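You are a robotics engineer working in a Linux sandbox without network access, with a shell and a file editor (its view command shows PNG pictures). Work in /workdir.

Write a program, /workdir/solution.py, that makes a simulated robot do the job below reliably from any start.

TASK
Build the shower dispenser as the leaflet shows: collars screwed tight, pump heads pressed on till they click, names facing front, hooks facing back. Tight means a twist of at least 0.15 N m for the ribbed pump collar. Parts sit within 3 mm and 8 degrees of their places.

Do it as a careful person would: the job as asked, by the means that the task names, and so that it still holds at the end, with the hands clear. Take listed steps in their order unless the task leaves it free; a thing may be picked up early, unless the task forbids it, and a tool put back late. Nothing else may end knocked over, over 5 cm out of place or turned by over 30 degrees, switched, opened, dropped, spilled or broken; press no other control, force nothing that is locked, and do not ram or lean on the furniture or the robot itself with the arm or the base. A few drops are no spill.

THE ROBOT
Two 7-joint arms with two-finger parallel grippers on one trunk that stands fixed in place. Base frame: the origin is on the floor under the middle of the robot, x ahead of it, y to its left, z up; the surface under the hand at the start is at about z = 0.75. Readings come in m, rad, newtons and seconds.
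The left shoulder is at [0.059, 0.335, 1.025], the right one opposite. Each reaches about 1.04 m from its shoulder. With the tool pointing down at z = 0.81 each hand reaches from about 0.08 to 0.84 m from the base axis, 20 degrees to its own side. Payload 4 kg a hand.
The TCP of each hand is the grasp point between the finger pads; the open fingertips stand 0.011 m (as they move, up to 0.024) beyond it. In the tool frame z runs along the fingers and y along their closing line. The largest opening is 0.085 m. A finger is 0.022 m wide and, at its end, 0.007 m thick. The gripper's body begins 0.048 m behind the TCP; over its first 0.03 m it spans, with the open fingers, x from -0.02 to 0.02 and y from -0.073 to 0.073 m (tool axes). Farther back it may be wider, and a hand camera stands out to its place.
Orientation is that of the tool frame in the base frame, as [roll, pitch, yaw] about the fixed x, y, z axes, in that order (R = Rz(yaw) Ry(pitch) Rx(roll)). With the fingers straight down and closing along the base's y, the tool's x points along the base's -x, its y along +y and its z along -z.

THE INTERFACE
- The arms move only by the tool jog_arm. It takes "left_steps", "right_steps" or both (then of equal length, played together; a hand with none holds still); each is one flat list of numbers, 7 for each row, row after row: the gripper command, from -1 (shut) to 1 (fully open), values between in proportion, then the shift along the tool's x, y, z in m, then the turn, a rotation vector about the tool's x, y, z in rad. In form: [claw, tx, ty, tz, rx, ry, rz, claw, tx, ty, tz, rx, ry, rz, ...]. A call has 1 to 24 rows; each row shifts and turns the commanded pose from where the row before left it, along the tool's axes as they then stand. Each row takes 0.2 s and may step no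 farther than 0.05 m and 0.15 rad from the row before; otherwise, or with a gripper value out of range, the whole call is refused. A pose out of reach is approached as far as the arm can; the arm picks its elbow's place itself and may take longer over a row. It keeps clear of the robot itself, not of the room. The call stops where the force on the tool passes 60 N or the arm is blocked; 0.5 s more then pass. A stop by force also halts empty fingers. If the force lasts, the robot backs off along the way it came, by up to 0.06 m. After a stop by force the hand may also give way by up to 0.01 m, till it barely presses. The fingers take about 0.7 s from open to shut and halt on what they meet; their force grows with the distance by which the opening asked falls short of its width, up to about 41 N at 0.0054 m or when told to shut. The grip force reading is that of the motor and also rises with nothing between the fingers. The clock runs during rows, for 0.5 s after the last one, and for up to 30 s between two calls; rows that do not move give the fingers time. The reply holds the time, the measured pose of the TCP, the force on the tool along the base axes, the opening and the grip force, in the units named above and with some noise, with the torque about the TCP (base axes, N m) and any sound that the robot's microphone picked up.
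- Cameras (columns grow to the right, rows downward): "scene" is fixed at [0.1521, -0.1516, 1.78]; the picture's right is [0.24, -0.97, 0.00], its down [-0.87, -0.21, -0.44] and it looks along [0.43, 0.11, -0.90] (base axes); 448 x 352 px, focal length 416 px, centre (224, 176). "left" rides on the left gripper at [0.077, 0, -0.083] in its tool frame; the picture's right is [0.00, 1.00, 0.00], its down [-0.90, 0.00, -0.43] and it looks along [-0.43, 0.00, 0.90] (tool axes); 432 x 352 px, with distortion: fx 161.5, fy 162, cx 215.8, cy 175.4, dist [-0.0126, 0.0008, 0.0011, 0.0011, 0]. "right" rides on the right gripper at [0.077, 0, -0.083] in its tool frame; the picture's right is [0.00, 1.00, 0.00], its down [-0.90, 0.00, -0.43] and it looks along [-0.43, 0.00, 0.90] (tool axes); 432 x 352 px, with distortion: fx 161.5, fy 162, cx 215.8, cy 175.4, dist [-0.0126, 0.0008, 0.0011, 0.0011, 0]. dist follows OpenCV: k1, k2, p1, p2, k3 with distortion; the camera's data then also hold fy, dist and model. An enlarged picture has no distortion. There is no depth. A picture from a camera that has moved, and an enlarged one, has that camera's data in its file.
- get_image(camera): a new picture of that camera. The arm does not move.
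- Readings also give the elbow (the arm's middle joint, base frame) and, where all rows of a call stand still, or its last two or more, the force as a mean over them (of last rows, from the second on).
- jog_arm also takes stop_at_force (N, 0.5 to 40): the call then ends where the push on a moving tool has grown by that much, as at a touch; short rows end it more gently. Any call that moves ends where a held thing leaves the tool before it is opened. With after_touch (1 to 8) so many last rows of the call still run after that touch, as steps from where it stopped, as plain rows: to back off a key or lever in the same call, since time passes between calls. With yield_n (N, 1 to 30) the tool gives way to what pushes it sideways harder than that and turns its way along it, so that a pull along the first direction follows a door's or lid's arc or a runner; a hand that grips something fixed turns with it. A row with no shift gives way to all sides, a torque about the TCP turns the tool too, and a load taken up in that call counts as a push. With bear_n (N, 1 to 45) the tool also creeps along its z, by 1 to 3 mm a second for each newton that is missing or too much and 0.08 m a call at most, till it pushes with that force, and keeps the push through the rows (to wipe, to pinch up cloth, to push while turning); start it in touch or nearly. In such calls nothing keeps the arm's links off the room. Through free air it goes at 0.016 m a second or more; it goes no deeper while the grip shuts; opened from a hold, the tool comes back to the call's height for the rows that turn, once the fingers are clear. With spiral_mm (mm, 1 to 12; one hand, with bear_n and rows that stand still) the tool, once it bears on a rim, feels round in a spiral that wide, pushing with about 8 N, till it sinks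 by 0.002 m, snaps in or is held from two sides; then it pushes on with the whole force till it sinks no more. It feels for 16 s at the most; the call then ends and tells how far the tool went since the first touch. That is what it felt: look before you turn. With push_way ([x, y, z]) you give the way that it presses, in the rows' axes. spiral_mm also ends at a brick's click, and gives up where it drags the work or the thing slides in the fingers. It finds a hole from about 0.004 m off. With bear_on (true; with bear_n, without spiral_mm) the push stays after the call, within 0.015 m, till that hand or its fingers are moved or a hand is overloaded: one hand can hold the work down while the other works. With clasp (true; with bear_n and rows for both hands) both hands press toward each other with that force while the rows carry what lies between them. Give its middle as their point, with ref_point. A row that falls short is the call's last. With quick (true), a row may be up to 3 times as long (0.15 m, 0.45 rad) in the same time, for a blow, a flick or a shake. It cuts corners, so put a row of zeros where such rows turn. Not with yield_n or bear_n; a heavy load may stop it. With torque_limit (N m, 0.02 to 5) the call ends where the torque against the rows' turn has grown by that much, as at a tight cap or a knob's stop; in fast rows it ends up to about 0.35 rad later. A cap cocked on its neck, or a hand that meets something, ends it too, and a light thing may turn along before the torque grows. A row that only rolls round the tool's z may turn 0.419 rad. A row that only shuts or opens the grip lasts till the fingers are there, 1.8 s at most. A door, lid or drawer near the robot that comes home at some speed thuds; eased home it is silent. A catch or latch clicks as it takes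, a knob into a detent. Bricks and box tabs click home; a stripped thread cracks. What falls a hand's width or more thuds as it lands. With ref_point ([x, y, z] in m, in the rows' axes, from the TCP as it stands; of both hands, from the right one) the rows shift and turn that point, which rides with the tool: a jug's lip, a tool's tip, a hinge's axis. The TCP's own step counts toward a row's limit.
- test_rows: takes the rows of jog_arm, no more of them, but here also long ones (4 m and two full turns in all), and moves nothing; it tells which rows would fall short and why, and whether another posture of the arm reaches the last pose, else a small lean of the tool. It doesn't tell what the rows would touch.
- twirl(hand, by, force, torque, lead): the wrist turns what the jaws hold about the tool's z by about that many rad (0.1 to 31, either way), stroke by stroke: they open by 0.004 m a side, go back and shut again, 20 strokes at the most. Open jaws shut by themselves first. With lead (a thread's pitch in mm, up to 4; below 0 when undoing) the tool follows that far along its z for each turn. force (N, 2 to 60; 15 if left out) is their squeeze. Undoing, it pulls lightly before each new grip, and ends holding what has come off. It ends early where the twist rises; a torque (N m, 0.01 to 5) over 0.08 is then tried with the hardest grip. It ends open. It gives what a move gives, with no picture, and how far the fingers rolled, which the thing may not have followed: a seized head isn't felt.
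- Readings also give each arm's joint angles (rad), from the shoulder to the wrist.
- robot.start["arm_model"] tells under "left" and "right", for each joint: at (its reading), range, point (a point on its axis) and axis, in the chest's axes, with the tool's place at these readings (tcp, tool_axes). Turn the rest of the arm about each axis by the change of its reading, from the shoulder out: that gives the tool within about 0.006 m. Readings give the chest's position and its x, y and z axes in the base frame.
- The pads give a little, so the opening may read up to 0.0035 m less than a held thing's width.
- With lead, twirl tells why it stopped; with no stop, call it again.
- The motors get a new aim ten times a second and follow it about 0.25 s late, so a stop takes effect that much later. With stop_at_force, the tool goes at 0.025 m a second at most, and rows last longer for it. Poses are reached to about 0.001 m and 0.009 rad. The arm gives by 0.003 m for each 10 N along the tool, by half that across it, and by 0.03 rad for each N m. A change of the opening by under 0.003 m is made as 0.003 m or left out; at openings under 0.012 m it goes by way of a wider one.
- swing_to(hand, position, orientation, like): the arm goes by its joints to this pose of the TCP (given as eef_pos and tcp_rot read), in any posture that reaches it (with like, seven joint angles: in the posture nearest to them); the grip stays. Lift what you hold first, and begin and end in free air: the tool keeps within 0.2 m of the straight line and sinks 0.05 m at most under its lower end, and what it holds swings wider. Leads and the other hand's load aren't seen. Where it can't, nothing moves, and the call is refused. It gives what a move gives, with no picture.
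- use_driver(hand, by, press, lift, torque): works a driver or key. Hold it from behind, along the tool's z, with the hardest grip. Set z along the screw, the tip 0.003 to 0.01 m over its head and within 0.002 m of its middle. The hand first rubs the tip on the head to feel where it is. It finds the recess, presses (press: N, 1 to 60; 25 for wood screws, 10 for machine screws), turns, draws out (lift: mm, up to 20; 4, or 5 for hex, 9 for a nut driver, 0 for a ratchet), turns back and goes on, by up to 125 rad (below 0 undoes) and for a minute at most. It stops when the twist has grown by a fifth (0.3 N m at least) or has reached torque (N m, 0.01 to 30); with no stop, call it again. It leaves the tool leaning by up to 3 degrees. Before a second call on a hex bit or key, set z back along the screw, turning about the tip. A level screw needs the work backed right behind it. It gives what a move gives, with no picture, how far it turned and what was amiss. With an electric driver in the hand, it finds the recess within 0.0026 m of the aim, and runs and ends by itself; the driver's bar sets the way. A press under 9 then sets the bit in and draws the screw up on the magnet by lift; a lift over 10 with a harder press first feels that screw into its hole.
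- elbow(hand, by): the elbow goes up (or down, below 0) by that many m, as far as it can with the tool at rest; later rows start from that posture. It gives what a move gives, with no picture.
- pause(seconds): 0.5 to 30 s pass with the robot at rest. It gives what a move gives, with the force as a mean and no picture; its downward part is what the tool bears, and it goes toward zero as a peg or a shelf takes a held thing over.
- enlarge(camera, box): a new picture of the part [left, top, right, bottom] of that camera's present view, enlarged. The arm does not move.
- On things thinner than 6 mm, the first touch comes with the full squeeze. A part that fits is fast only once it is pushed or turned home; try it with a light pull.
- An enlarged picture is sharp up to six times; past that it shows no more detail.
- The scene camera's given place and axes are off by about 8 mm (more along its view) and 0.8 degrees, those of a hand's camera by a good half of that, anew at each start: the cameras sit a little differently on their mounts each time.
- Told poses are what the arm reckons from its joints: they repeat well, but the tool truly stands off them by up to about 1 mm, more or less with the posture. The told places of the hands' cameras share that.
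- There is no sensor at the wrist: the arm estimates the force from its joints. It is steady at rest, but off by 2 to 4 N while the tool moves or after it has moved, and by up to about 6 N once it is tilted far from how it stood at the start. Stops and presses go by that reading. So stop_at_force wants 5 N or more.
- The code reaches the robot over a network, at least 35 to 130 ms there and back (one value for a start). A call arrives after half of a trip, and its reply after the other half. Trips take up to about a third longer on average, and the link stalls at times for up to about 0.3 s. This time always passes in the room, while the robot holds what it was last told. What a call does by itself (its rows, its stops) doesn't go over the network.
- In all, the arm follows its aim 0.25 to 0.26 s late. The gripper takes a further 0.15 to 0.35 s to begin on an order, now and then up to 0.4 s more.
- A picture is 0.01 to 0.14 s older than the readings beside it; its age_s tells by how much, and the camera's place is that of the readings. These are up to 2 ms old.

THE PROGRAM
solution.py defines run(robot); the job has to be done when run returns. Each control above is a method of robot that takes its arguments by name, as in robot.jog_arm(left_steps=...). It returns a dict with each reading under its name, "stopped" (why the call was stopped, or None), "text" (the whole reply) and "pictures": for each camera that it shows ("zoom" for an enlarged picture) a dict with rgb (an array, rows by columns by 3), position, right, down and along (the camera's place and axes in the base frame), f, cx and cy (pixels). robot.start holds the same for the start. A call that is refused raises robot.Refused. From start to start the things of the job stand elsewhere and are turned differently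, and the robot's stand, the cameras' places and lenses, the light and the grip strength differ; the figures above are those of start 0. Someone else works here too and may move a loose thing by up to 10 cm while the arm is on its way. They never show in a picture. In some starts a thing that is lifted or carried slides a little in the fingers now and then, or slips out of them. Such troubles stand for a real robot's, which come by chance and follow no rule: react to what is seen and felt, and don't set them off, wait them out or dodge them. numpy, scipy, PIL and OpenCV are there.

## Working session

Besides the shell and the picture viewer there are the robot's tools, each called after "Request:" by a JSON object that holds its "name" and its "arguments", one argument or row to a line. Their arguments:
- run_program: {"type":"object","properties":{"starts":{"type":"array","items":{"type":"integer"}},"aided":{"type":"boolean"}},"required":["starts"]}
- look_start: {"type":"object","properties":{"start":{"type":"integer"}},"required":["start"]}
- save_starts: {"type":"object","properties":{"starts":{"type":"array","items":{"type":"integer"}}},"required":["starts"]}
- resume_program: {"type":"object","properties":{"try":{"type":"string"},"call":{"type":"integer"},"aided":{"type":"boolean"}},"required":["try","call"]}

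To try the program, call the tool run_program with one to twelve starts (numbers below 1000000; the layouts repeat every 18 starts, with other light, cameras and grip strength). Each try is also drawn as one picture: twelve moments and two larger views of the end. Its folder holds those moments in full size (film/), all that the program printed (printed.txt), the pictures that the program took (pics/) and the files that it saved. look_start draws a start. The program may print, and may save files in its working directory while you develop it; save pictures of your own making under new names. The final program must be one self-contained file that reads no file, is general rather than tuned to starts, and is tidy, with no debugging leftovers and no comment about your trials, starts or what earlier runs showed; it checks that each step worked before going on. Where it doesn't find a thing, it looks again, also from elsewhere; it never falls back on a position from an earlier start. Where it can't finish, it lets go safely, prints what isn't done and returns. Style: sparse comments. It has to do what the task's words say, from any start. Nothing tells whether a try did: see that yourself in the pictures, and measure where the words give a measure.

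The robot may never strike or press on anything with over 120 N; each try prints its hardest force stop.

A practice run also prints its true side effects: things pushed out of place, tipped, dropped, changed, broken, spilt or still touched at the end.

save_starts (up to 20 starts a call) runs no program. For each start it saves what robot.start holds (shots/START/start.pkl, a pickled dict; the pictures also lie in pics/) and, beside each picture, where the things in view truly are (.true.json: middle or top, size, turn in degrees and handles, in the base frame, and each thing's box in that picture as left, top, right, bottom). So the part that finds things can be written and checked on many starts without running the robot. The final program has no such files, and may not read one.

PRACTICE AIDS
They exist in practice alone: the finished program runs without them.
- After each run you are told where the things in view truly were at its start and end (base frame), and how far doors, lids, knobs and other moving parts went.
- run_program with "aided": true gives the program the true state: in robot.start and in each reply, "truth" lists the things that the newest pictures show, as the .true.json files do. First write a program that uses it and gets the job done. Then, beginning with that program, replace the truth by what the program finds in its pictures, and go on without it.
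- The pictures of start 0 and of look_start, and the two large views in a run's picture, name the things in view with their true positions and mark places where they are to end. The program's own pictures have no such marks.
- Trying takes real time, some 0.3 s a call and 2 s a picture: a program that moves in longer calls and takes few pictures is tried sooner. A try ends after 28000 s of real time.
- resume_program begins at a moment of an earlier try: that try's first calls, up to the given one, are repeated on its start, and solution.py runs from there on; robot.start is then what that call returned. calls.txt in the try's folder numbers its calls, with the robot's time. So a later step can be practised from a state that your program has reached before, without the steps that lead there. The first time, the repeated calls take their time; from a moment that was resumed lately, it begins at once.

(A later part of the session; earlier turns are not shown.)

```bash
cd /workdir; cat src/b_parts.py
```

```text
# The base has its origin in the middle of its top, with x to the back; every part has its origin at its foot.
PITCH = 68
BASE = Shape(
    fillers=[(-30, 30, -128, 128, -34, 0), (-54, -30, -102, 102, -34, -14)],
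    frames=[(-30, 30, -128, 128, 0)]
    + [(-23.8, 23.8, y - 23.8, y + 23.8, 0) for y in (-PITCH, 0, PITCH)]
    + [(-49.6, -44.4, y - 20.6, y + 20.6, -14) for y in (-PITCH, 0, PITCH)]
    + [(13.5, 18.5, y - 7.5, y + 7.5, 0) for y in (-113, 113)],
    lines=[((-54, -102, -14), (-54, 102, -14))] + [((-54, y, -14), (-32, y, -14)) for y in (-102, 102)],
    spacing=4)
PLATE = Shape(boxes=[(-1.7, 1.7, -19.9, 19.9, 0.5, 35.7)])
BOTTLE = Shape(
    fillers=[(-22.2, 22.2, -22.2, 22.2, 2, 61), (-18, 18, -18, 18, 61, 67)],
    cones=[(12.2, 73, 12.2, 85)], rings=[(11.4, 85.9), (8.8, 85.9)],
    lines=[((x, y, 3), (x, y, 60)) for x in (-22.4, 22.4) for y in (-22.4, 22.4)]
    + [line for s in (-22.9, 22.9) for z in (1.5, 64)
       for line in (((s, -20, z), (s, 20, z)), ((-20, s, z), (20, s, z)))],
    spacing=2.5)
SEAL = Shape(cones=[(8, 0, 8, 7.2), (11.85, 7.2, 11.85, 10)],
             rings=[(11.85, 10), (6.15, 10), (11.85, 7.2), (7.2, 0), (6, 0)], spacing=1.2)
PUMP = Shape(
    cones=[(2.6, 0, 2.6, 39), (2.6, 39, 5.7, 45), (5.7, 45, 5.7, 72), (12, 72, 12, 74), (7, 74, 7, 90),
           (3.5, 90, 3.5, 104)],
    rings=[(2.3, 0), (12, 72), (12, 74), (6.8, 90), (2.7, 104.2)], spacing=1.5)
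COLLAR = Shape(cones=[(16.1, 0, 16.1, 17.5)], rings=[(16.3, 0), (13.2, 0), (16, 17.5), (7.55, 17.5)], spacing=1.5)
HEAD = Shape(cones=[(10.3, 0, 10.3, 10.5), (10.3, 10.5, 12.4, 15), (12.4, 15, 12.4, 19)],
             boxes=[(-37.2, -12, -4.05, 4.05, 11.7, 17.6)], rings=[(10.3, 0), (4.9, 0), (12.4, 19), (12.4, 15)],
             spacing=1.5)
HOOK = Shape(
    fillers=[(-2, 2, -7, 7, 0, 108), (-2, 26, -7, 7, 105, 108), (23, 26, -7, 7, 84, 108)],
    frames=[(-2, 26, -7, 7, 108), (-2, 2, -7, 7, 0), (23, 26, -7, 7, 84)],
    lines=[line for y in (-7, 7) for line in (
        ((-2, y, 0), (-2, y, 108)), ((2, y, 0), (2, y, 105)), ((2, y, 105), (23, y, 105)),
        ((23, y, 84), (23, y, 105)), ((26, y, 84), (26, y, 108)))])

PADS = Shape(lines=[((11, y, -13.2), (11, y, 12)) for y in (-5.8, 5.8)] + [((11, -5, -13.2), (11, 5, -13.2))],
             spacing=1)
SHEET = Shape(fillers=[(0, 8, -218, 218, 0, 305)], lines=[((0, -218, z), (0, 218, z)) for z in range(0, 306, 30)],
              spacing=10)
SHEET_IN_BASE = frame([0.186, 0, -0.044], turn(Y * 24 * DEG))

COLOURS = {"orange": (5, 45, 0.5), "green": (85, 165, 0.3), "blue": (190, 245, 0.35)}  # hues, least saturation
BASE_HEIGHT = 34 * MM
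MAT_THICKNESS = 10 * MM
QUARTER, HALF, WHOLE = np.pi / 2, np.pi, 2 * np.pi
PINCH = 360  # in place of a slant: a grasp that is made to fit the part as it lies
SLANTS = (0, 40, 90, 140, 180, PINCH)  # of the grasps, from the part's top


class Rest:
    """A way for a part to stand or lie: its origin's height over the mat, its attitude, the holder it stands in."""

    def __init__(self, height, axes=np.eye(3), period=WHOLE, play=0.15, holder=None):
        self.height, self.axes, self.period, self.play = height * MM, axes, period, play * DEG
        self.hidden = holder[2] * MM if holder else -0.05
        self.holder = holder and Shape(boxes=[(-holder[0], holder[0], -holder[1], holder[1], 0, holder[2])])

    def beside_mat(self):
        return Rest((self.height - MAT_THICKNESS) / MM, self.axes, self.period, self.play / DEG)


Grasp = collections.namedtuple("Grasp", "width slant pose")  # pose: the tool's, in the part's frame


def grip_at(width, x, z, twist, slant=0, flip=0, centre=0):
    """Fingertips at x and z (mm), slanted from the part's axis and twisted about it."""
    tips = frame([centre * MM, 0, 0], turn(Z * twist * DEG)) @ frame([x * MM, 0, z * MM], turn(Y * slant * DEG))
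    return Grasp(width * MM, slant, tips @ downward(finger_reach(width * MM) * Z, flip * DEG))


def slanted(width, twists, *places, centre=0):
    """A grasp from below serves to lay the part on its side, where the camera has to be on top."""
    return [grip_at(width, x, z, twist, slant, flip, centre)
            for slant, x, z in places for twist in twists for flip in ((0,) if 90 < slant < 180 else (0, 180))]


def pinches(shape, pose, level):
    """Grasps from above on any stretch of a part that lies in that pose, square to it or where it is narrowest."""
    grasps, bearing = [], np.arctan2(*pose[1::-1, 2 if abs(pose[2, 2]) < 0.9 else 0])
    leans = [turn(Y * pitch * DEG) @ turn(X * roll * DEG) for pitch in (0, 22, -22, 44, -44) for roll in (0, 15, -15)]
    for z in np.arange(5 * MM, shape.cloud[:, 2].max() - 2 * MM, 12 * MM):
        slab, options = shape.cloud[abs(shape.cloud[:, 2] - z) < 6 * MM], []
        middle = apply(pose, (slab.min(0) + slab.max(0)) / 2)
        floor = np.clip(level, lowest(shape, pose), apply(pose, slab)[:, 2].min()) + MM
        points = apply(pose, np.vstack([shape.cloud, shape.outline(apply(inverse(pose), middle + Z))[:, :3]]))
        for yaw, lean, along in itertools.product(range(0, 360, 30), leans, (0, 6 * MM, -6 * MM)):
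            axes = turn(Z * (bearing + yaw * DEG)) @ lean @ DOWN
            local = (points - middle) @ axes
            across = local[abs(local[:, 0] - along) < 11 * MM, 1]
            width = round(np.ptp(across), 3)
            tool = frame(middle + axes @ [along, (across.min() + across.max()) / 2, -finger_reach(width)], axes)
            depth = min(10 * MM, (floor - lowest(gripper(width), tool)) / axes[2, 2]) if width < 0.06 else 0
            if depth > 0.5 * MM:
                options.append((yaw, Grasp(width, PINCH, inverse(pose) @ tool @ frame(depth * Z))))
        narrowest = min((grasp.width for _, grasp in options), default=0)
        grasps += [grasp for yaw, grasp in options if yaw in SQUARE or grasp.width < narrowest + 3 * MM]
    return grasps


class Kind:
    """In mm: seat is the place in the base, entry how far the part goes in, inside how near its seat it is past
    every rim, hidden how much is then out of sight. Tipped are rests that it may fall into but isn't put down in."""

    def __init__(self, name, shape, period, seat, entry, inside, hidden, grasps, stored=None, standing=None, lying=(),
                 upturned=None, tipped=()):
        self.name, self.shape, self.period, self.grasps = name, shape, period, grasps
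        self.seat, self.entry, self.inside, self.hidden = np.multiply(seat, MM), entry * MM, inside * MM, hidden * MM
        self.stored, self.standing, self.lying, self.upturned, self.tipped = stored, standing, lying, upturned, tipped
        self.top = shape.cloud[:, 2].max()

    def rests(self, anyhow):
        """The way that the part is laid out, or every way that it may have come to rest."""
        if not anyhow:
            return [self.stored or self.standing]
        loose = [rest for rest in (self.standing, *self.lying, self.upturned, *self.tipped) if rest]
        return [rest for rest in (self.stored, *loose, *(rest.beside_mat() for rest in loose)) if rest]

    def leanings(self):
        """Rough rests for a part that is propped up by something."""
        attitudes = [turn(Y * tilt * DEG) @ turn(Z * roll) for tilt in range(18, 163, 18)
                     for roll in np.arange(0, self.period or 0.1, 45 * DEG)]
        return [Rest(-(self.shape.cloud @ axes[2]).min() / MM, axes) for axes in attitudes]


ROUND, SQUARE = range(0, 360, 15), (0, 90, 180, 270)
PLATES = Kind("name plate", PLATE, WHOLE, (-47, 0, -28), 14, 7, 15,
              [grip_at(40, 0, 21, twist) for twist in (0, 180)] + slanted(40, (0, 180), (40, 6.5, 22), (90, -2, 20)),
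              stored=Rest(2, period=HALF, play=1, holder=(7, 25, 17)),
              lying=[Rest(1.7, turn(Y * side * QUARTER), HALF) for side in (1, -1)],
              tipped=[Rest(-0.5, period=HALF), Rest(19.9, turn(X * QUARTER), HALF)])
BOTTLES = Kind("bottle", BOTTLE, QUARTER, (0, 0, -26), 26, 13, 27,
               [grip_at(46, 0, 40, twist) for twist in SQUARE] + slanted(46, SQUARE, (40, -8.8, 25.5), (90, -16.5, 34)),
               standing=Rest(0, period=QUARTER, play=1), lying=[Rest(23, turn(Y * QUARTER), play=2)])
SEALS = Kind("neck seal", SEAL, 0, (0, 0, 53), 7, 5.2, 7,
             [grip_at(23.5, 0, 3.3, twist) for twist in ROUND] + slanted(16, ROUND[::2], (135, -6.8, -2))
             + slanted(23.5, ROUND[::2], (40, -4, 8.5), (80, -7.5, 10), (180, 0, 9)),
             stored=Rest(10, period=0, holder=(7, 7, 10)), standing=Rest(0, period=0),
             lying=[Rest(7.3, turn(Y * 68 * DEG), play=2), Rest(10, turn(Y * 80 * DEG), play=5)],
             upturned=Rest(10, turn(X * HALF), 0))
PUMPS = Kind("pump", PUMP, 0, (0, 0, -9), 72, 40, 71,
             [grip_at(14, 0, 74.9, twist) for twist in ROUND] + slanted(14, (180,), (40, -2.5, 84), (90, -7, 87)),
             stored=Rest(2, period=0, play=0.5, holder=(7, 7, 73)), lying=[Rest(2.6, turn(Y * 82.7 * DEG), play=0.5)])
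COLLARS = Kind("collar", COLLAR, 0, (0, 0, 50), 45, 14, -1,
               [grip_at(31.2, 0, 3, twist) for twist in ROUND]
               + slanted(31.2, ROUND[::2], (40, -5, 8.5), (90, -8, 8.8), (140, -5, 9), (180, 0, 14.5)),
               standing=Rest(0, period=0), lying=[Rest(16.2, turn(Y * QUARTER))],
               upturned=Rest(17.5, turn(X * HALF), 0))
HEADS = Kind("pump head", HEAD, WHOLE, (0, 0, 86), 11, 8.8, -1,
             [grip_at(24.7, 0, 4, side + twist) for side in (0, 180) for twist in (-30, -15, 0, 15, 30)]
             + slanted(24.7, (-30, 0, 30, 150, 180, 210), (40, -3, 9)) + slanted(20.6, (-79, 79), (135, -5.5, 2.2))
             + slanted(49.6, (-79, 79), (40, -1.3, 10), (80, -6.6, 15), centre=-12.6)
             + slanted(24.7, (-30, 0, 30), (180, 0, 17)),
             standing=Rest(0), lying=[Rest(10.2, swing(unit([0.19, side, 0.2]), Z), play=2) for side in (0.96, -0.96)],
             upturned=Rest(19, turn(X * HALF), play=1), tipped=[Rest(4.2, turn(Y * -24 * DEG), play=1)])
HOOKS = Kind("hook", HOOK, WHOLE, (16, 0, -26), 26, 13, 27,
             [grip_at(28, 0, 94, 270, 10, flip, centre=12) for flip in (0, 180)]
             + slanted(28, (90, 270), (40, 3.5, 94), (90, -4.5, 94), centre=12)
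             + slanted(14, (0,), (40, 8.5, 96), (90, 4, 99)) + slanted(14, (180,), (35, -12, 96), (80, -16, 99)),
             stored=Rest(1, turn(Y * 3 * DEG), play=1.5, holder=(7, 12, 22)),
             lying=[Rest(7, turn(X * QUARTER)), Rest(7, turn(X * -QUARTER)), Rest(2, turn(Y * -QUARTER)),
                    Rest(1.9, turn(Y * 74 * DEG))])
# The part that each one goes on, and the height on that part above which it is in sight.
GOES_ON = {SEALS: (BOTTLES, 72 * MM), PUMPS: (SEALS, 7 * MM), COLLARS: (PUMPS, 71 * MM), HEADS: (PUMPS, 78 * MM)}


class Part:
    def __init__(self, kind, pose, rest, quality, colour=None):
        self.kind, self.pose, self.rest, self.quality, self.colour = kind, pose, rest, quality, colour
        self.column = self.in_base = None

    def __str__(self):
        return f"{self.colour} {self.kind.name}" if self.colour else self.kind.name

    @property
    def seated(self):
        return self.in_base is not None

    @property
    def middle(self):
        return apply(self.pose, self.kind.shape.middle)

    @property
    def cloud(self):
        return apply(self.pose, self.kind.shape.cloud)
```

```bash
cd /workdir; cat runs/028_start158/printed.txt | head -50; ls runs/028_start158; wc runs/028_start158/log.txt; grep -n -i "hook" runs/028_start158/log.txt | head -80; cat dev/tail.py
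```

```text
Looking again, as the neck seal has slipped out.
Looking again, as the hook isn't in its seat.
Looking again, as the right arm met something.
Looking again, as the hook has slipped out.
Looking again, as the hook isn't where it was.
Looking again, as the hook can't be got at.
Looking again, as the hook can't be got at.
Looking again, as the hook doesn't go in.
Looking again, as the hook doesn't go in.
Looking again, as the hook doesn't go in.
Looking again, as the hook doesn't go in.
Looking again, as the hook doesn't go in.
Looking again, as the hook doesn't go in.
Stopped, as a hook can't be fitted. Not done: the right hook
real 4834 cpu 425
calls.txt
film
film.png
log.pkl
log.txt
pics
printed.txt
solution.py
  663  7939 50573 runs/028_start158/log.txt
8:40/17  spot 11.4s (hook[665.8 -284.1 762.0|0.2 2.8 1.4]q0.58 hook[666.2 -204.1 761.7|-0.1 2.7 -0.4]q0.56 hook[740.1 -160.6 761.0|1.6 3.5 177.2]q0.46 hook[374.0 -264.7 761.6|-2.2 2.8 -90.4]q0.41 hook[374.0 -237.3 762.7|2.2 4.1 90.1]q0.35)
315:642/135 *mount_part r hook 1 t=1160
316:642/135  *pick r hook[666.2 -204.1 761.7|-0.1 2.7 -0.4]q0.56 t=1160
317:645/136   look_closely hook[663.8 -205.0 760.4|-1.0 4.5 0.1]q0.68 -> None
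318:650/137   LIH hook q0.58 [-16.4 -11.7 115.8|170.1 0.1 90.0] w28.0
321:651/137    !! aim_at the hook has slipped out w0.0 [584.2 123.8 1023.9|-180.0 -10.2 89.2]
322:657/137   press hook[562.7 141.5 768.5|0.0 0.0 -0.5]q0.58 -> -0.0060
323:657/137   !! put the hook isn't in its seat w0.0 [562.7 141.7 920.1|-179.9 -0.2 89.2]
324:658/137  *search r hook None [562.9 141.4 919.9] 0.2050 t=1189
325:658/137   *survey r [422.9   1.4] [702.9 281.4] 0.2050 hook t=1189
326:667/141    spot 66.1s (hook[592.0 134.0 763.8|21.8 73.3 23.2]q0.70 hook[456.1 193.6 761.9|-1.7 4.3 89.8]q0.52 hook[456.0 259.8 761.6|-1.6 3.7 89.6]q0.36 hook[709.2 24.7 767.2|90.0 -0.0 180.0]q0.34 hook[525.5 65.3 762.2|-0.9 0.8 1.0]q0.25)
327:667/141  *pick r hook[592.0 134.0 763.8|21.8 73.3 23.2]q0.70 360 t=1202
328:669/142   look_closely hook[592.2 134.2 760.4|18.2 70.3 19.5]q0.89 -> None
329:673/143   look_closely hook[591.0 135.7 761.0|0.3 75.1 0.6]q0.64 -> None
330:679/144   LIH hook q0.64 [-76.0 13.7 -18.3|-40.8 -56.7 -140.9] w14.3
338:685/144    !! look_in_hand the hook has slipped out w3.8 [557.2 -318.1 825.9|156.2 -41.2 94.1]
339:685/144   !! put_down the hook has slipped out w3.8 [557.2 -318.1 825.9|156.2 -41.2 94.1]
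340:686/144  *search r hook None [ 557.2 -318.1  825.9] 0.2350 t=1276
341:686/144   *survey r [ 417.2 -458.1] [ 697.2 -178.1] 0.2350 hook t=1276
342:696/148    spot 67.6s (hook[667.2 -283.1 761.7|-0.0 3.3 -1.4]q0.63 hook[558.6 -396.6 762.4|20.5 -89.9 -124.9]q0.61 hook[440.8 -253.8 761.4|-0.2 2.4 98.4]q0.35 hook[503.8 -393.5 767.0|-89.9 0.1 90.2]q0.31 hook[567.4 -399.2 762.2|-0.2 74.0 1.0]q0.26)
343:696/148  *pick r hook[667.2 -283.1 761.7|-0.0 3.3 -1.4]q0.63 t=1291
344:699/149   look_closely hook[664.2 -285.1 760.5|-0.9 4.4 -0.0]q0.67 -> None
345:705/150   LIH hook q0.69 [-16.4 -11.4 116.6|169.8 0.6 90.0] w28.0
348:709/152    LIH hook q0.77 [-17.1 -11.5 120.2|169.8 0.4 90.1] w28.0
351:713/153    LIH hook q0.75 [-17.0 -11.6 120.3|169.8 0.4 90.2] w28.0
356:727/154   inspect hook[561.0 142.3 768.3|-0.1 2.3 -0.4]q0.72 -> True
357:727/154 *mount_part r hook -1 t=1366
358:727/154  *pick r hook[665.8 -284.1 762.0|0.2 2.8 1.4]q0.58 t=1366
359:730/155    !! look_closely the hook isn't where it was w39.5 [685.8 -293.7 909.3|-177.3 -10.2 91.0]
360:730/155   !! pick the hook isn't where it was w39.5 [685.8 -293.7 909.3|-177.3 -10.2 91.0]
361:731/155  *search r hook None [ 685.8 -293.6  909.3] 0.2050 t=1373
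362:731/155   *survey r [ 545.8 -433.6] [ 825.8 -153.6] 0.2050 hook t=1373
363:740/159    spot 51.5s (hook[558.5 -397.3 760.6|-103.6 -89.9 -0.9]q0.66 hook[720.0 -176.4 752.8|75.4 -90.0 103.0]q0.42 hook[785.7 -182.4 761.9|3.2 2.9 0.5]q0.39 hook[722.7 -293.5 757.8|-90.0 -0.1 0.1]q0.30 hook[715.3 -184.9 761.6|-0.1 2.5 -172.3]q0.27)
364:740/159  *pick r hook[558.5 -397.3 760.6|-103.6 -89.9 -0.9]q0.66 40 t=1386
365:742/160   look_closely hook[559.4 -396.0 759.4|-162.4 -88.9 57.4]q0.63 -> None
366:742/160   !! pick the hook can't be got at w85.1 [572.3 -344.8 893.2|179.8 0.0 174.7]
367:742/160  *search r hook None [ 572.3 -344.8  893.2] 0.2200 t=1419
368:742/160   *survey r [ 432.3 -484.8] [ 712.3 -204.8] 0.2200 hook t=1419
369:750/164    spot 46.8s (hook[558.4 -396.4 762.4|9.6 -89.5 -114.2]q0.59 hook[612.2 -394.3 766.2|89.9 -0.0 90.2]q0.34 hook[504.4 -394.4 766.4|-89.9 0.0 90.0]q0.34 hook[662.0 -259.8 761.9|-0.7 5.0 178.0]q0.33 hook[676.6 -292.3 762.6|-0.0 74.1 94.5]q0.31)
370:750/164  *pick r hook[558.4 -396.4 762.4|9.6 -89.5 -114.2]q0.49 40 t=1429
371:752/165   look_closely hook[559.4 -396.0 759.6|-165.1 -88.8 60.0]q0.63 -> None
372:752/165   !! pick the hook can't be got at w85.1 [571.7 -343.9 894.8|-179.8 0.2 175.3]
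373:752/165  *search r hook None [ 571.7 -343.9  894.8] 0.2350 t=1462
374:752/165   *survey r [ 431.7 -483.9] [ 711.7 -203.9] 0.2350 hook t=1462
375:760/169    spot 47.0s (hook[558.5 -396.4 762.5|32.3 -89.9 -136.9]q0.60 hook[504.0 -394.3 766.3|-90.0 0.0 89.9]q0.37 hook[676.4 -292.4 762.5|0.0 74.0 94.0]q0.31 hook[463.1 -394.0 766.2|90.0 -0.0 89.7]q0.31 hook[661.3 -259.9 761.7|-0.4 4.0 178.7]q0.29)
376:760/169   *survey r [ 352.2 -543.8] [812.2 186.2] 0.2350 hook t=1473
377:790/184  *pick r hook[558.5 -396.3 762.5|37.5 -89.9 -142.2]q0.57 40 t=1543
378:792/185   look_closely hook[558.1 -396.7 762.0|4.3 -89.9 -108.9]q0.59 -> None
379:796/186   look_closely hook[556.6 -393.9 761.5|77.0 -90.0 177.8]q0.79 -> None
380:802/187   LIH hook q0.71 [-55.6 -0.8 103.3|-180.0 40.1 -179.7] w14.0
383:805/188   LIH hook q0.65 [-55.4 -2.3 103.4|-179.9 40.2 -179.4] w14.0
385:808/189    LIH hook q0.87 [-58.6 -2.4 107.0|-179.9 40.1 -179.3] w14.0
392:826/190    LIH hook q0.87 [-58.6 -2.9 106.8|180.0 40.1 -179.4] w14.0
399:845/191    LIH hook q0.87 [-58.7 -2.8 106.6|-180.0 40.1 -179.4] w14.0
406:863/192    LIH hook q0.88 [-58.5 -2.5 106.7|-179.9 40.1 -179.3] w14.0
413:882/193    LIH hook q0.88 [-58.5 -2.4 106.7|-179.9 40.1 -179.3] w14.0
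420:901/194    LIH hook q0.89 [-58.5 -2.3 106.6|-179.9 40.1 -179.4] w14.0
421:902/194    !! lower_in the hook doesn't go in w14.0 [643.6 -286.2 906.1|179.9 -40.2 0.3]
422:902/194   !! put_down the hook doesn't go in w14.0 [643.6 -286.2 906.1|179.9 -40.2 0.3]
425:904/195   LIH hook q0.88 [-58.5 -2.6 106.5|-179.9 40.1 -179.4] w14.0
427:908/196    LIH hook q0.89 [-58.4 -2.4 106.4|-180.0 40.1 -179.4] w14.0
434:926/197    LIH hook q0.88 [-58.1 -2.5 106.7|180.0 40.1 -179.4] w14.0
441:944/198    LIH hook q0.89 [-58.2 -2.3 106.5|-179.9 40.1 -179.3] w14.0
448:963/199    LIH hook q0.88 [-58.2 -2.3 106.5|-179.9 40.1 -179.4] w14.0
455:981/200    LIH hook q0.89 [-58.1 -2.3 106.5|-179.9 40.1 -179.3] w14.0
462:1000/201    LIH hook q0.89 [-58.1 -2.3 106.4|-179.9 40.1 -179.3] w14.0
463:1001/201    !! lower_in the hook doesn't go in w14.0 [644.1 -285.7 906.0|179.6 -40.1 0.5]
464:1001/201   !! put_down the hook doesn't go in w14.0 [644.1 -285.7 906.0|179.6 -40.1 0.5]
467:1003/202   LIH hook q0.89 [-58.2 -2.6 106.3|-179.9 40.1 -179.3] w14.0
469:1006/203    LIH hook q0.89 [-58.2 -2.7 106.2|-179.9 40.1 -179.3] w14.0
476:1025/204    LIH hook q0.89 [-58.0 -2.2 106.3|-179.9 40.1 -179.3] w14.0
483:1044/205    LIH hook q0.88 [-58.2 -2.3 106.1|180.0 40.1 -179.4] w14.0
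490:1062/206    LIH hook q0.89 [-58.3 -2.5 106.1|-179.9 40.1 -179.3] w14.0
497:1081/207    LIH hook q0.89 [-58.0 -2.5 106.2|-180.0 40.1 -179.3] w14.0
504:1100/208    LIH hook q0.88 [-58.2 -2.5 106.1|-179.9 40.1 -179.3] w14.0
505:1101/208    !! lower_in the hook doesn't go in w14.0 [643.7 -285.6 906.0|179.2 -40.1 1.1]
506:1101/208   !! put_down the hook doesn't go in w14.0 [643.7 -285.6 906.0|179.2 -40.1 1.1]
509:1103/209   LIH hook q0.89 [-58.1 -2.7 106.1|-180.0 40.1 -179.3] w14.0
511:1107/210    LIH hook q0.89 [-58.3 -2.8 106.0|-179.9 40.1 -179.3] w14.0
518:1125/211    LIH hook q0.87 [-57.9 -2.5 106.2|-179.9 40.1 -179.3] w14.0


# ---- dev logging ----
import pickle as _pk, time as _tm
np.set_printoptions(precision=1, suppress=True, linewidth=200)
_LOG = {'views': [], 'fits': [], 'truth': [], 'calls': []}; _S = {'calls': 0, 'depth': 0, 'last': None}
_NAMES = {id(v): k for k, v in list(globals().items()) if isinstance(v, Shape)}
def _d(T):
    if T is None: return 'None'
    return '[%.1f %.1f %.1f|%.1f %.1f %.1f]' % (*(T[:3, 3] * 1000), *(Rotation.from_matrix(T[:3, :3]).as_euler('xyz') / DEG))
def _f(x):
    if isinstance(x, Part): return f'{x}{_d(x.pose)}q{x.quality:.2f}'
    if isinstance(x, Hand): return x.name[0]
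    if isinstance(x, Kind): return x.name
    if isinstance(x, np.ndarray): return _d(x) if x.shape == (4, 4) else (str(x * 1000) if x.size < 7 else '..')
    if isinstance(x, (list, tuple)): return '(' + ' '.join(_f(v) for v in x[:5]) + ')'
    if isinstance(x, float): return '%.4f' % x
    if isinstance(x, (View, Rest, Shape)): return type(x).__name__[0]
    return str(x)
_OUT = open('log.txt', 'w')
def _say(*a): _OUT.write('%d/%d ' % (_S['calls'], len(_LOG['views'])) + ' ' * _S['depth'] + ' '.join(map(str, a)) + '\n'); _OUT.flush()
_init = View.__init__
def _vinit(self, picture, mount, tool, opening):
    _init(self, picture, mount, tool, opening); self.n = len(_LOG['views'])
    _LOG['views'].append(dict(pic={k: v for k, v in picture.items() if k != 'rgb'}, mount=mount, tool=tool, opening=opening))
View.__init__ = _vinit
_sup = support
def support(shape, pose, views, floor=-np.inf, others=()):
    q = _sup(shape, pose, views, floor, others)
    _LOG['fits'].append(dict(shape=_NAMES.get(id(shape)), pose=pose, views=[v.n for v in views], floor=floor, q=q)); return q
_spot = spot
def spot(kind, *a, **k):
    t = _tm.process_time(); r = _spot(kind, *a, **k); _say('spot %.1fs' % (_tm.process_time() - t), _f(r[:5])); return r
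class _Rob:
    def __init__(s, r): s.r = r; s.start = r.start; s.Refused = r.Refused
    def __getattr__(s, n):
        def call(**k):
            rep = getattr(s.r, n)(**k); _S['calls'] += 1
            if n == 'enlarge':
                _LOG['truth'].append(rep.get('truth'))
            h = k.get('hand') or ('left' if 'left_steps' in k else 'right')
            extra = [l[:200] for l in rep['text'].split('\n') if not l.startswith(('left_', 'right_', 'chest', 'clock', 'left joints', 'right joints', 'truth', 'stops so far'))] if n != 'enlarge' else []
            if 'torque_limit' in k: extra = ['STOP' if rep['stopped'] else '', 'T%.2f yaw%.0f' % (rep[h + '_ft_torque'][2], rep[h + '_tcp_rot'][2] / DEG)] + extra[1 if rep['stopped'] else 0:]
            _LOG['calls'].append({q: rep.get(q) for q in [h + w for w in ('_eef_pos', '_tcp_rot', '_opening', '_contact_force', '_joint angles', '_grip_force')] + ['clock', 'stopped']})
            if extra or 'stop_at_force' in k and k['stop_at_force'] > 10:
                _say('>', n, k.get('stop_at_force', ''), np.array(rep[h + '_eef_pos']) * 1000, 'w%.1f' % (rep[h + '_opening'] * 1000), 'F', rep[h + '_contact_force'], ['touch' if 'changed by as much' in l else l for l in extra])
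            return rep
        return call
def _wrap(cls, name, before=False):
    fn = getattr(cls, name)
    def w(self, *a, **k):
        if before: _say('*' + name, *map(_f, a), 't=%.0f' % self.link.readings.get('clock', 0))
        _S['depth'] += 1
        try: r = fn(self, *a, **k)
        except Trouble as e:
            _say('!!', name, e, 'w%.1f' % (a[0].opening * 1000), _d(a[0].pose)); raise
        finally: _S['depth'] -= 1
        h = a[0]
        if name == 'look_in_hand': _say('LIH', h.part, 'q%.2f' % h.part.quality, _d(h.hold), 'w%.1f' % (h.opening * 1000))
        elif name == 'aim_at': _say('seat', _d(r))
        elif name == 'lower_in': _say('lower_in over %.1f' % (self.height_over(h, a[1]) * 1000), 'off', (h.load - a[1])[:2, 3] * 1000)
        elif name == 'screw': _say('screw over %.1f' % (self.height_over(h, a[1]) * 1000))
        elif name == 'check_base': _say('base', r, 'q%.2f' % _LOG['fits'][-1]['q'], _d(h.base))
        elif not before: _say(name, *map(_f, a[1:]), '->', _f(r))
        if name in ('look_in_hand', 'inspect', 'look_closely') and _LOG['truth'] and _LOG['truth'][-1]:
            _q, _p = (h.part, h.load) if name == 'look_in_hand' else (a[1], a[1].pose)
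            _m = apply(_p, _q.kind.shape.middle); _t = _LOG['truth'][-1]
            _t = _t['things'] if isinstance(_t, dict) else _t
            _t = min(_t, key=lambda t: np.linalg.norm(t['centre'] - _m) + (_q.kind.name.split()[-1] != t['name'].split()[-1]))
            _say('   true-est', _t['name'], (_t['centre'] - _m) * 1000, 'yaw', _t['yaw'], 'tilt', _t['tilt'])
        if name == 'calibrate': _say('mount', h.mount * 1000, 'base', _d(h.base))
        return r
    setattr(cls, name, w)
for _n in ('calibrate', 'read_leaflet', 'look_closely', 'look_in_hand', 'inspect', 'lower_in', 'screw', 'check_base', 'press', 'aim_at', 'free_place', 'find_top'): _wrap(Job, _n)
for _n in ('mount_part', 'pick', 'put', 'search', 'put_down', 'survey'): _wrap(Job, _n, True)
_run = run
def run(robot):
    t = _tm.time()
    try: _run(_Rob(robot))
    finally:
        _pk.dump(_LOG, open('log.pkl', 'wb')); print('real %.0f cpu %.0f' % (_tm.time() - t, _tm.process_time()))
```

```bash
cd /workdir; sed -n 315,424p runs/028_start158/log.txt | cut -c1-260
```

```text
642/135 *mount_part r hook 1 t=1160
642/135  *pick r hook[666.2 -204.1 761.7|-0.1 2.7 -0.4]q0.56 t=1160
645/136   look_closely hook[663.8 -205.0 760.4|-1.0 4.5 0.1]q0.68 -> None
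650/137   LIH hook q0.58 [-16.4 -11.7 115.8|170.1 0.1 90.0] w28.0
650/137  *put r 1 t=1172
651/137    > jog_arm  [ 584.2  123.8 1023.9] w0.0 F [-1.1, -0.4, 1.4] ['stopped in row 22 (right hand): the held thing left the tool; the commanded pose is now the measured one']
651/137    !! aim_at the hook has slipped out w0.0 [584.2 123.8 1023.9|-180.0 -10.2 89.2]
657/137   press hook[562.7 141.5 768.5|0.0 0.0 -0.5]q0.58 -> -0.0060
657/137   !! put the hook isn't in its seat w0.0 [562.7 141.7 920.1|-179.9 -0.2 89.2]
658/137  *search r hook None [562.9 141.4 919.9] 0.2050 t=1189
658/137   *survey r [422.9   1.4] [702.9 281.4] 0.2050 hook t=1189
667/141    spot 66.1s (hook[592.0 134.0 763.8|21.8 73.3 23.2]q0.70 hook[456.1 193.6 761.9|-1.7 4.3 89.8]q0.52 hook[456.0 259.8 761.6|-1.6 3.7 89.6]q0.36 hook[709.2 24.7 767.2|90.0 -0.0 180.0]q0.34 hook[525.5 65.3 762.2|-0.9 0.8 1.0]q0.25)
667/141  *pick r hook[592.0 134.0 763.8|21.8 73.3 23.2]q0.70 360 t=1202
669/142   look_closely hook[592.2 134.2 760.4|18.2 70.3 19.5]q0.89 -> None
673/143   look_closely hook[591.0 135.7 761.0|0.3 75.1 0.6]q0.64 -> None
679/144   LIH hook q0.64 [-76.0 13.7 -18.3|-40.8 -56.7 -140.9] w14.3
679/144  *put_down r None t=1255
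679/144   free_place None -> ([567.2 -389.0 762.4|0.0 74.0 90.0] R)
680/144   > jog_arm  [662.7 146.9 857.2] w14.3 F [-1.7, -2.0, 0.6] ['right hand out of reach, approached as far as the arm can: row 3 (row 3: the arm would meet the other arm; short by 0.025 m and 0.0 rad)']
681/144   > jog_arm  [626.2 148.9 784.8] w3.8 F [-2.1, -1.2, 3.8] ['stopped in row 10 (right hand): the arm was blocked (hand on something outside); the commanded pose is now the measured one']
681/144   !! put_down the right arm met something w3.8 [626.2 148.9 784.8|150.3 -43.0 16.8]
681/144  *put_down r t=1261
681/144   free_place None -> ([567.2 -389.0 762.4|0.0 74.0 90.0] R)
685/144    !! look_in_hand the hook has slipped out w3.8 [557.2 -318.1 825.9|156.2 -41.2 94.1]
685/144   !! put_down the hook has slipped out w3.8 [557.2 -318.1 825.9|156.2 -41.2 94.1]
686/144  *search r hook None [ 557.2 -318.1  825.9] 0.2350 t=1276
686/144   *survey r [ 417.2 -458.1] [ 697.2 -178.1] 0.2350 hook t=1276
696/148    spot 67.6s (hook[667.2 -283.1 761.7|-0.0 3.3 -1.4]q0.63 hook[558.6 -396.6 762.4|20.5 -89.9 -124.9]q0.61 hook[440.8 -253.8 761.4|-0.2 2.4 98.4]q0.35 hook[503.8 -393.5 767.0|-89.9 0.1 90.2]q0.31 hook[567.4 -399.2 762.2|-0.2 74.0 1.0]q0.26)
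696/148  *pick r hook[667.2 -283.1 761.7|-0.0 3.3 -1.4]q0.63 t=1291
699/149   look_closely hook[664.2 -285.1 760.5|-0.9 4.4 -0.0]q0.67 -> None
705/150   LIH hook q0.69 [-16.4 -11.4 116.6|169.8 0.6 90.0] w28.0
705/150  *put r 1 t=1334
708/151    base True q0.48 [545.3 29.3 794.5|0.0 0.0 -0.2]
709/152    LIH hook q0.77 [-17.1 -11.5 120.2|169.8 0.4 90.1] w28.0
709/152   seat [561.8 142.2 768.5|0.0 0.0 -0.2]
712/152    > jog_arm 6 [574.7 137.8 914.4] w28.0 F [-1.3, 1.1, 2.3] ['touch']
713/153    LIH hook q0.75 [-17.0 -11.6 120.3|169.8 0.4 90.2] w28.0
716/153    > jog_arm 6 [575.1 138.  914.1] w28.0 F [-1.8, 0.0, 1.4] ['touch']
719/153    > jog_arm 6 [574.5 137.9 914.2] w28.0 F [0.2, 0.0, 0.3] ['touch']
722/153    > jog_arm 6 [573.7 137.6 888.3] w28.0 F [-1.2, -2.6, 2.3] ['touch']
722/153   lower_in over -1.5 off [-1.   0.1]
727/154   inspect hook[561.0 142.3 768.3|-0.1 2.3 -0.4]q0.72 -> True
727/154 *mount_part r hook -1 t=1366
727/154  *pick r hook[665.8 -284.1 762.0|0.2 2.8 1.4]q0.58 t=1366
730/155    !! look_closely the hook isn't where it was w39.5 [685.8 -293.7 909.3|-177.3 -10.2 91.0]
730/155   !! pick the hook isn't where it was w39.5 [685.8 -293.7 909.3|-177.3 -10.2 91.0]
731/155  *search r hook None [ 685.8 -293.6  909.3] 0.2050 t=1373
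731/155   *survey r [ 545.8 -433.6] [ 825.8 -153.6] 0.2050 hook t=1373
740/159    spot 51.5s (hook[558.5 -397.3 760.6|-103.6 -89.9 -0.9]q0.66 hook[720.0 -176.4 752.8|75.4 -90.0 103.0]q0.42 hook[785.7 -182.4 761.9|3.2 2.9 0.5]q0.39 hook[722.7 -293.5 757.8|-90.0 -0.1 0.1]q0.30 hook[715.3 -184.9 761.6|-0.1 2.5 -172.3]q0.27)
740/159  *pick r hook[558.5 -397.3 760.6|-103.6 -89.9 -0.9]q0.66 40 t=1386
742/160   look_closely hook[559.4 -396.0 759.4|-162.4 -88.9 57.4]q0.63 -> None
742/160   !! pick the hook can't be got at w85.1 [572.3 -344.8 893.2|179.8 0.0 174.7]
742/160  *search r hook None [ 572.3 -344.8  893.2] 0.2200 t=1419
742/160   *survey r [ 432.3 -484.8] [ 712.3 -204.8] 0.2200 hook t=1419
750/164    spot 46.8s (hook[558.4 -396.4 762.4|9.6 -89.5 -114.2]q0.59 hook[612.2 -394.3 766.2|89.9 -0.0 90.2]q0.34 hook[504.4 -394.4 766.4|-89.9 0.0 90.0]q0.34 hook[662.0 -259.8 761.9|-0.7 5.0 178.0]q0.33 hook[676.6 -292.3 762.6|-0.0 74.1 94.5]q0.31)
750/164  *pick r hook[558.4 -396.4 762.4|9.6 -89.5 -114.2]q0.49 40 t=1429
752/165   look_closely hook[559.4 -396.0 759.6|-165.1 -88.8 60.0]q0.63 -> None
752/165   !! pick the hook can't be got at w85.1 [571.7 -343.9 894.8|-179.8 0.2 175.3]
752/165  *search r hook None [ 571.7 -343.9  894.8] 0.2350 t=1462
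752/165   *survey r [ 431.7 -483.9] [ 711.7 -203.9] 0.2350 hook t=1462
760/169    spot 47.0s (hook[558.5 -396.4 762.5|32.3 -89.9 -136.9]q0.60 hook[504.0 -394.3 766.3|-90.0 0.0 89.9]q0.37 hook[676.4 -292.4 762.5|0.0 74.0 94.0]q0.31 hook[463.1 -394.0 766.2|90.0 -0.0 89.7]q0.31 hook[661.3 -259.9 761.7|-0.4 4.0 178.7]q0.29)
760/169   *survey r [ 352.2 -543.8] [812.2 186.2] 0.2350 hook t=1473
790/184  *pick r hook[558.5 -396.3 762.5|37.5 -89.9 -142.2]q0.57 40 t=1543
792/185   look_closely hook[558.1 -396.7 762.0|4.3 -89.9 -108.9]q0.59 -> None
796/186   look_closely hook[556.6 -393.9 761.5|77.0 -90.0 177.8]q0.79 -> None
802/187   LIH hook q0.71 [-55.6 -0.8 103.3|-180.0 40.1 -179.7] w14.0
802/187  *put_down r None t=1563
802/187   free_place None -> ([665.0 -284.9 761.5|0.0 0.0 180.0] R)
805/188   LIH hook q0.65 [-55.4 -2.3 103.4|-179.9 40.2 -179.4] w14.0
807/188    > jog_arm 6 [ 640.6 -287.5  903.5] w14.0 F [-1.4, 0.8, 1.2] ['touch']
808/189    LIH hook q0.87 [-58.6 -2.4 107.0|-179.9 40.1 -179.3] w14.0
811/189    > jog_arm 6 [ 641.3 -287.6  903.3] w14.0 F [-2.0, -1.6, 1.4] ['touch']
814/189    > jog_arm 6 [ 640.3 -285.8  903.3] w14.0 F [-3.5, 1.2, 0.5] ['touch']
818/189    > jog_arm 6 [ 640.4 -287.5  903.6] w14.0 F [-3.4, 0.4, 2.2] ['touch']
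820/189    > jog_arm 6 [ 640.2 -287.4  903.3] w14.0 F [-2.3, 1.0, 1.7] ['touch']
823/189    > jog_arm 6 [ 641.  -287.2  903.3] w14.0 F [-1.8, 0.1, 1.3] ['touch']
825/189    > jog_arm 6 [ 641.1 -288.1  903.5] w14.0 F [-1.0, -0.2, 1.6] ['touch']
826/190    LIH hook q0.87 [-58.6 -2.9 106.8|180.0 40.1 -179.4] w14.0
829/190    > jog_arm 6 [ 642.  -286.2  903.1] w14.0 F [-1.2, -0.6, 2.8] ['touch']
832/190    > jog_arm 6 [ 640.7 -284.8  903.3] w14.0 F [-2.3, -1.5, 1.6] ['touch']
835/190    > jog_arm 6 [ 640.3 -284.7  903.1] w14.0 F [-2.9, -0.5, -0.3] ['touch']
838/190    > jog_arm 6 [ 638.7 -286.3  903.4] w14.0 F [-3.9, 0.4, 1.4] ['touch']
841/190    > jog_arm 6 [ 640.3 -287.6  903.5] w14.0 F [-3.6, -0.2, 1.5] ['touch']
844/190    > jog_arm 6 [ 640.6 -288.2  903.5] w14.0 F [-1.7, -0.2, 1.2] ['touch']
845/191    LIH hook q0.87 [-58.7 -2.8 106.6|-180.0 40.1 -179.4] w14.0
848/191    > jog_arm 6 [ 641.2 -288.9  903.5] w14.0 F [-1.1, 0.1, -0.5] ['touch']
851/191    > jog_arm 6 [ 642.1 -289.   903.5] w14.0 F [-2.2, -0.5, 2.3] ['touch']
853/191    > jog_arm 6 [ 641.9 -289.   903.7] w14.0 F [-2.5, -0.6, 2.1] ['touch']
856/191    > jog_arm 6 [ 643.5 -287.7  903.4] w14.0 F [-2.2, 1.2, 1.2] ['touch']
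859/191    > jog_arm 6 [ 643.3 -285.9  903.4] w14.0 F [-1.9, -0.9, 2.4] ['touch']
862/191    > jog_arm 6 [ 642.  -284.9  903.5] w14.0 F [-1.1, 0.2, 1.7] ['touch']
863/192    LIH hook q0.88 [-58.5 -2.5 106.7|-179.9 40.1 -179.3] w14.0
866/192    > jog_arm 6 [ 640.9 -284.7  903.1] w14.0 F [-0.8, 0.2, 0.5] ['touch']
869/192    > jog_arm 6 [ 640.7 -285.9  903.5] w14.0 F [0.6, 0.6, 0.5] ['touch']
872/192    > jog_arm 6 [ 639.5 -286.   903.7] w14.0 F [-1.7, -0.3, 0.0] ['touch']
875/192    > jog_arm 6 [ 639.2 -287.2  903.2] w14.0 F [-1.8, 1.3, 0.8] ['touch']
878/192    > jog_arm 6 [ 639.6 -287.   903.4] w14.0 F [0.3, 1.2, 0.1] ['touch']
881/192    > jog_arm 6 [ 639.2 -289.4  903.4] w14.0 F [-1.0, -0.2, 0.3] ['touch']
882/193    LIH hook q0.88 [-58.5 -2.4 106.7|-179.9 40.1 -179.3] w14.0
885/193    > jog_arm 6 [ 639.2 -289.9  903.4] w14.0 F [-2.3, -0.5, 0.8] ['touch']
888/193    > jog_arm 6 [ 640.8 -290.2  903.2] w14.0 F [-1.6, -1.2, -0.2] ['touch']
891/193    > jog_arm 6 [ 641.8 -289.4  903.4] w14.0 F [-1.2, -1.2, 1.2] ['touch']
894/193    > jog_arm 6 [ 642.4 -289.1  903.3] w14.0 F [-2.9, -0.6, -1.1] ['touch']
897/193    > jog_arm 6 [ 642.8 -288.4  903.3] w14.0 F [-2.5, -1.6, 0.1] ['touch']
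900/193    > jog_arm 6 [ 642.8 -287.1  903.2] w14.0 F [-2.8, 1.1, 1.4] ['touch']
901/194    LIH hook q0.89 [-58.5 -2.3 106.6|-179.9 40.1 -179.4] w14.0
902/194    !! lower_in the hook doesn't go in w14.0 [643.6 -286.2 906.1|179.9 -40.2 0.3]
902/194   !! put_down the hook doesn't go in w14.0 [643.6 -286.2 906.1|179.9 -40.2 0.3]
902/194  *put_down r t=1684
902/194   free_place None -> ([665.0 -284.9 761.5|0.0 0.0 180.0] R)
```

View /workdir/runs/028_start158/film.png

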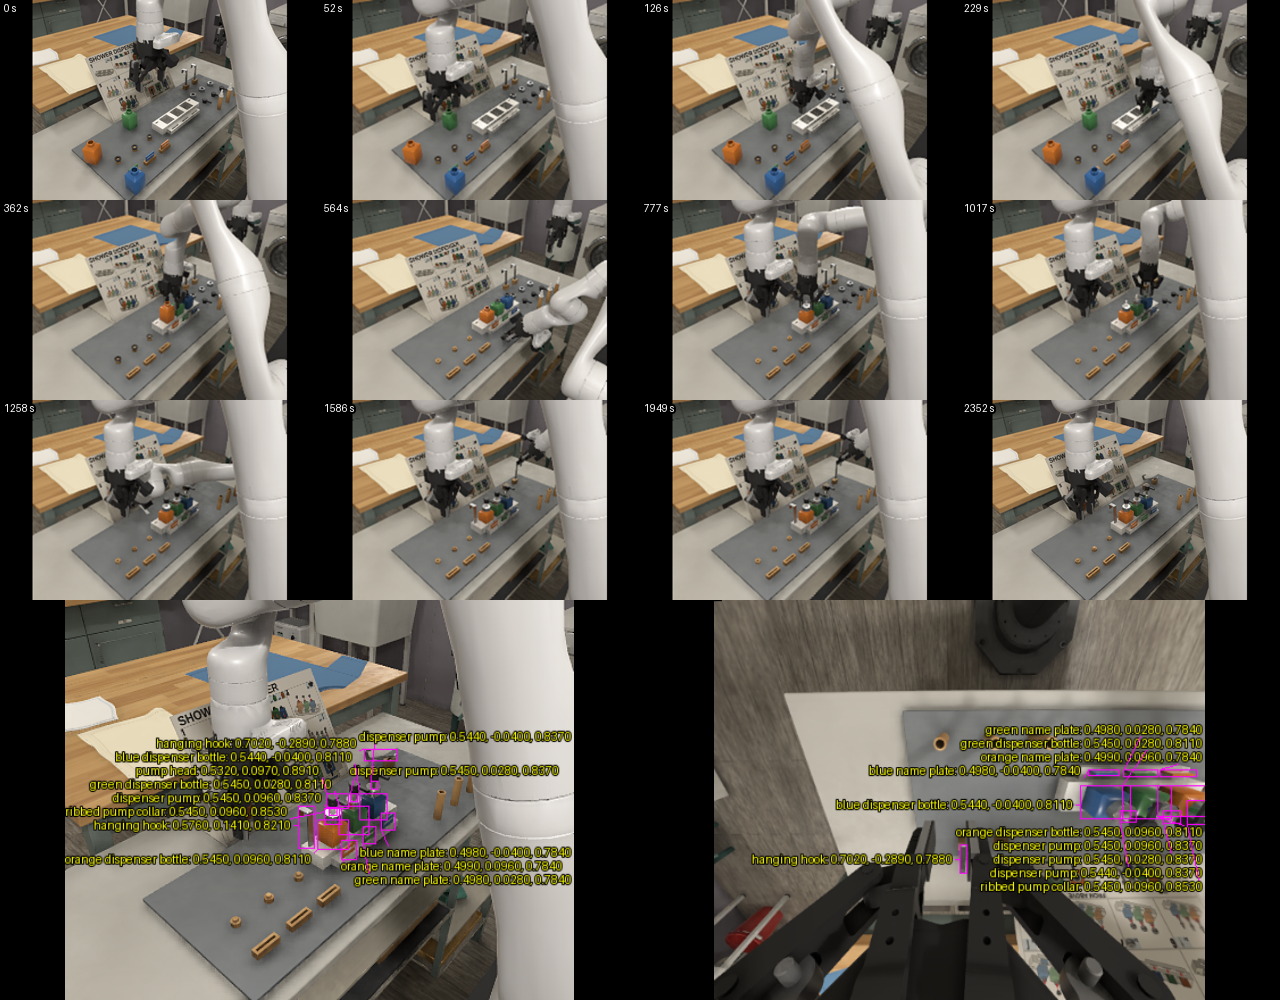

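```bash
cd /workdir; cat dev/show.py; OMP_NUM_THREADS=1 python3 dev/show.py 028_start158 3 1 148 186 187 188 189 192; sed -n 676,690p runs/028_start158/calls.txt | cut -c1-330; head -3 runs/028_start158/calls.txt | cut -c1-300
```

```text
# show.py RUN cols scale views... (ranges a-b allowed) -> tmp/a.png
exec(open('/workdir/dev/lib.py').read())
r=Run(sys.argv[1]);ns=[]
for a in sys.argv[4:]:
    p=list(map(int,a.split('-')));ns+=range(p[0],p[-1]+1)
cv2.imwrite('/workdir/tmp/a.png',mont([r.show(n,float(sys.argv[3])) for n in ns],int(sys.argv[2])))
676 1252.3 s jog_arm
677 1253.6 s jog_arm
678 1255.0 s jog_arm
679 1255.0 s enlarge
680 1257.6 s jog_arm
681 1260.8 s jog_arm
682 1268.6 s jog_arm
683 1271.9 s jog_arm
684 1273.2 s jog_arm
685 1274.4 s jog_arm
686 1275.7 s jog_arm
687 1281.2 s jog_arm
688 1282.2 s jog_arm
689 1283.5 s jog_arm
690 1283.6 s enlarge
1 0.0 s enlarge
2 3.9 s jog_arm
3 9.2 s jog_arm
```

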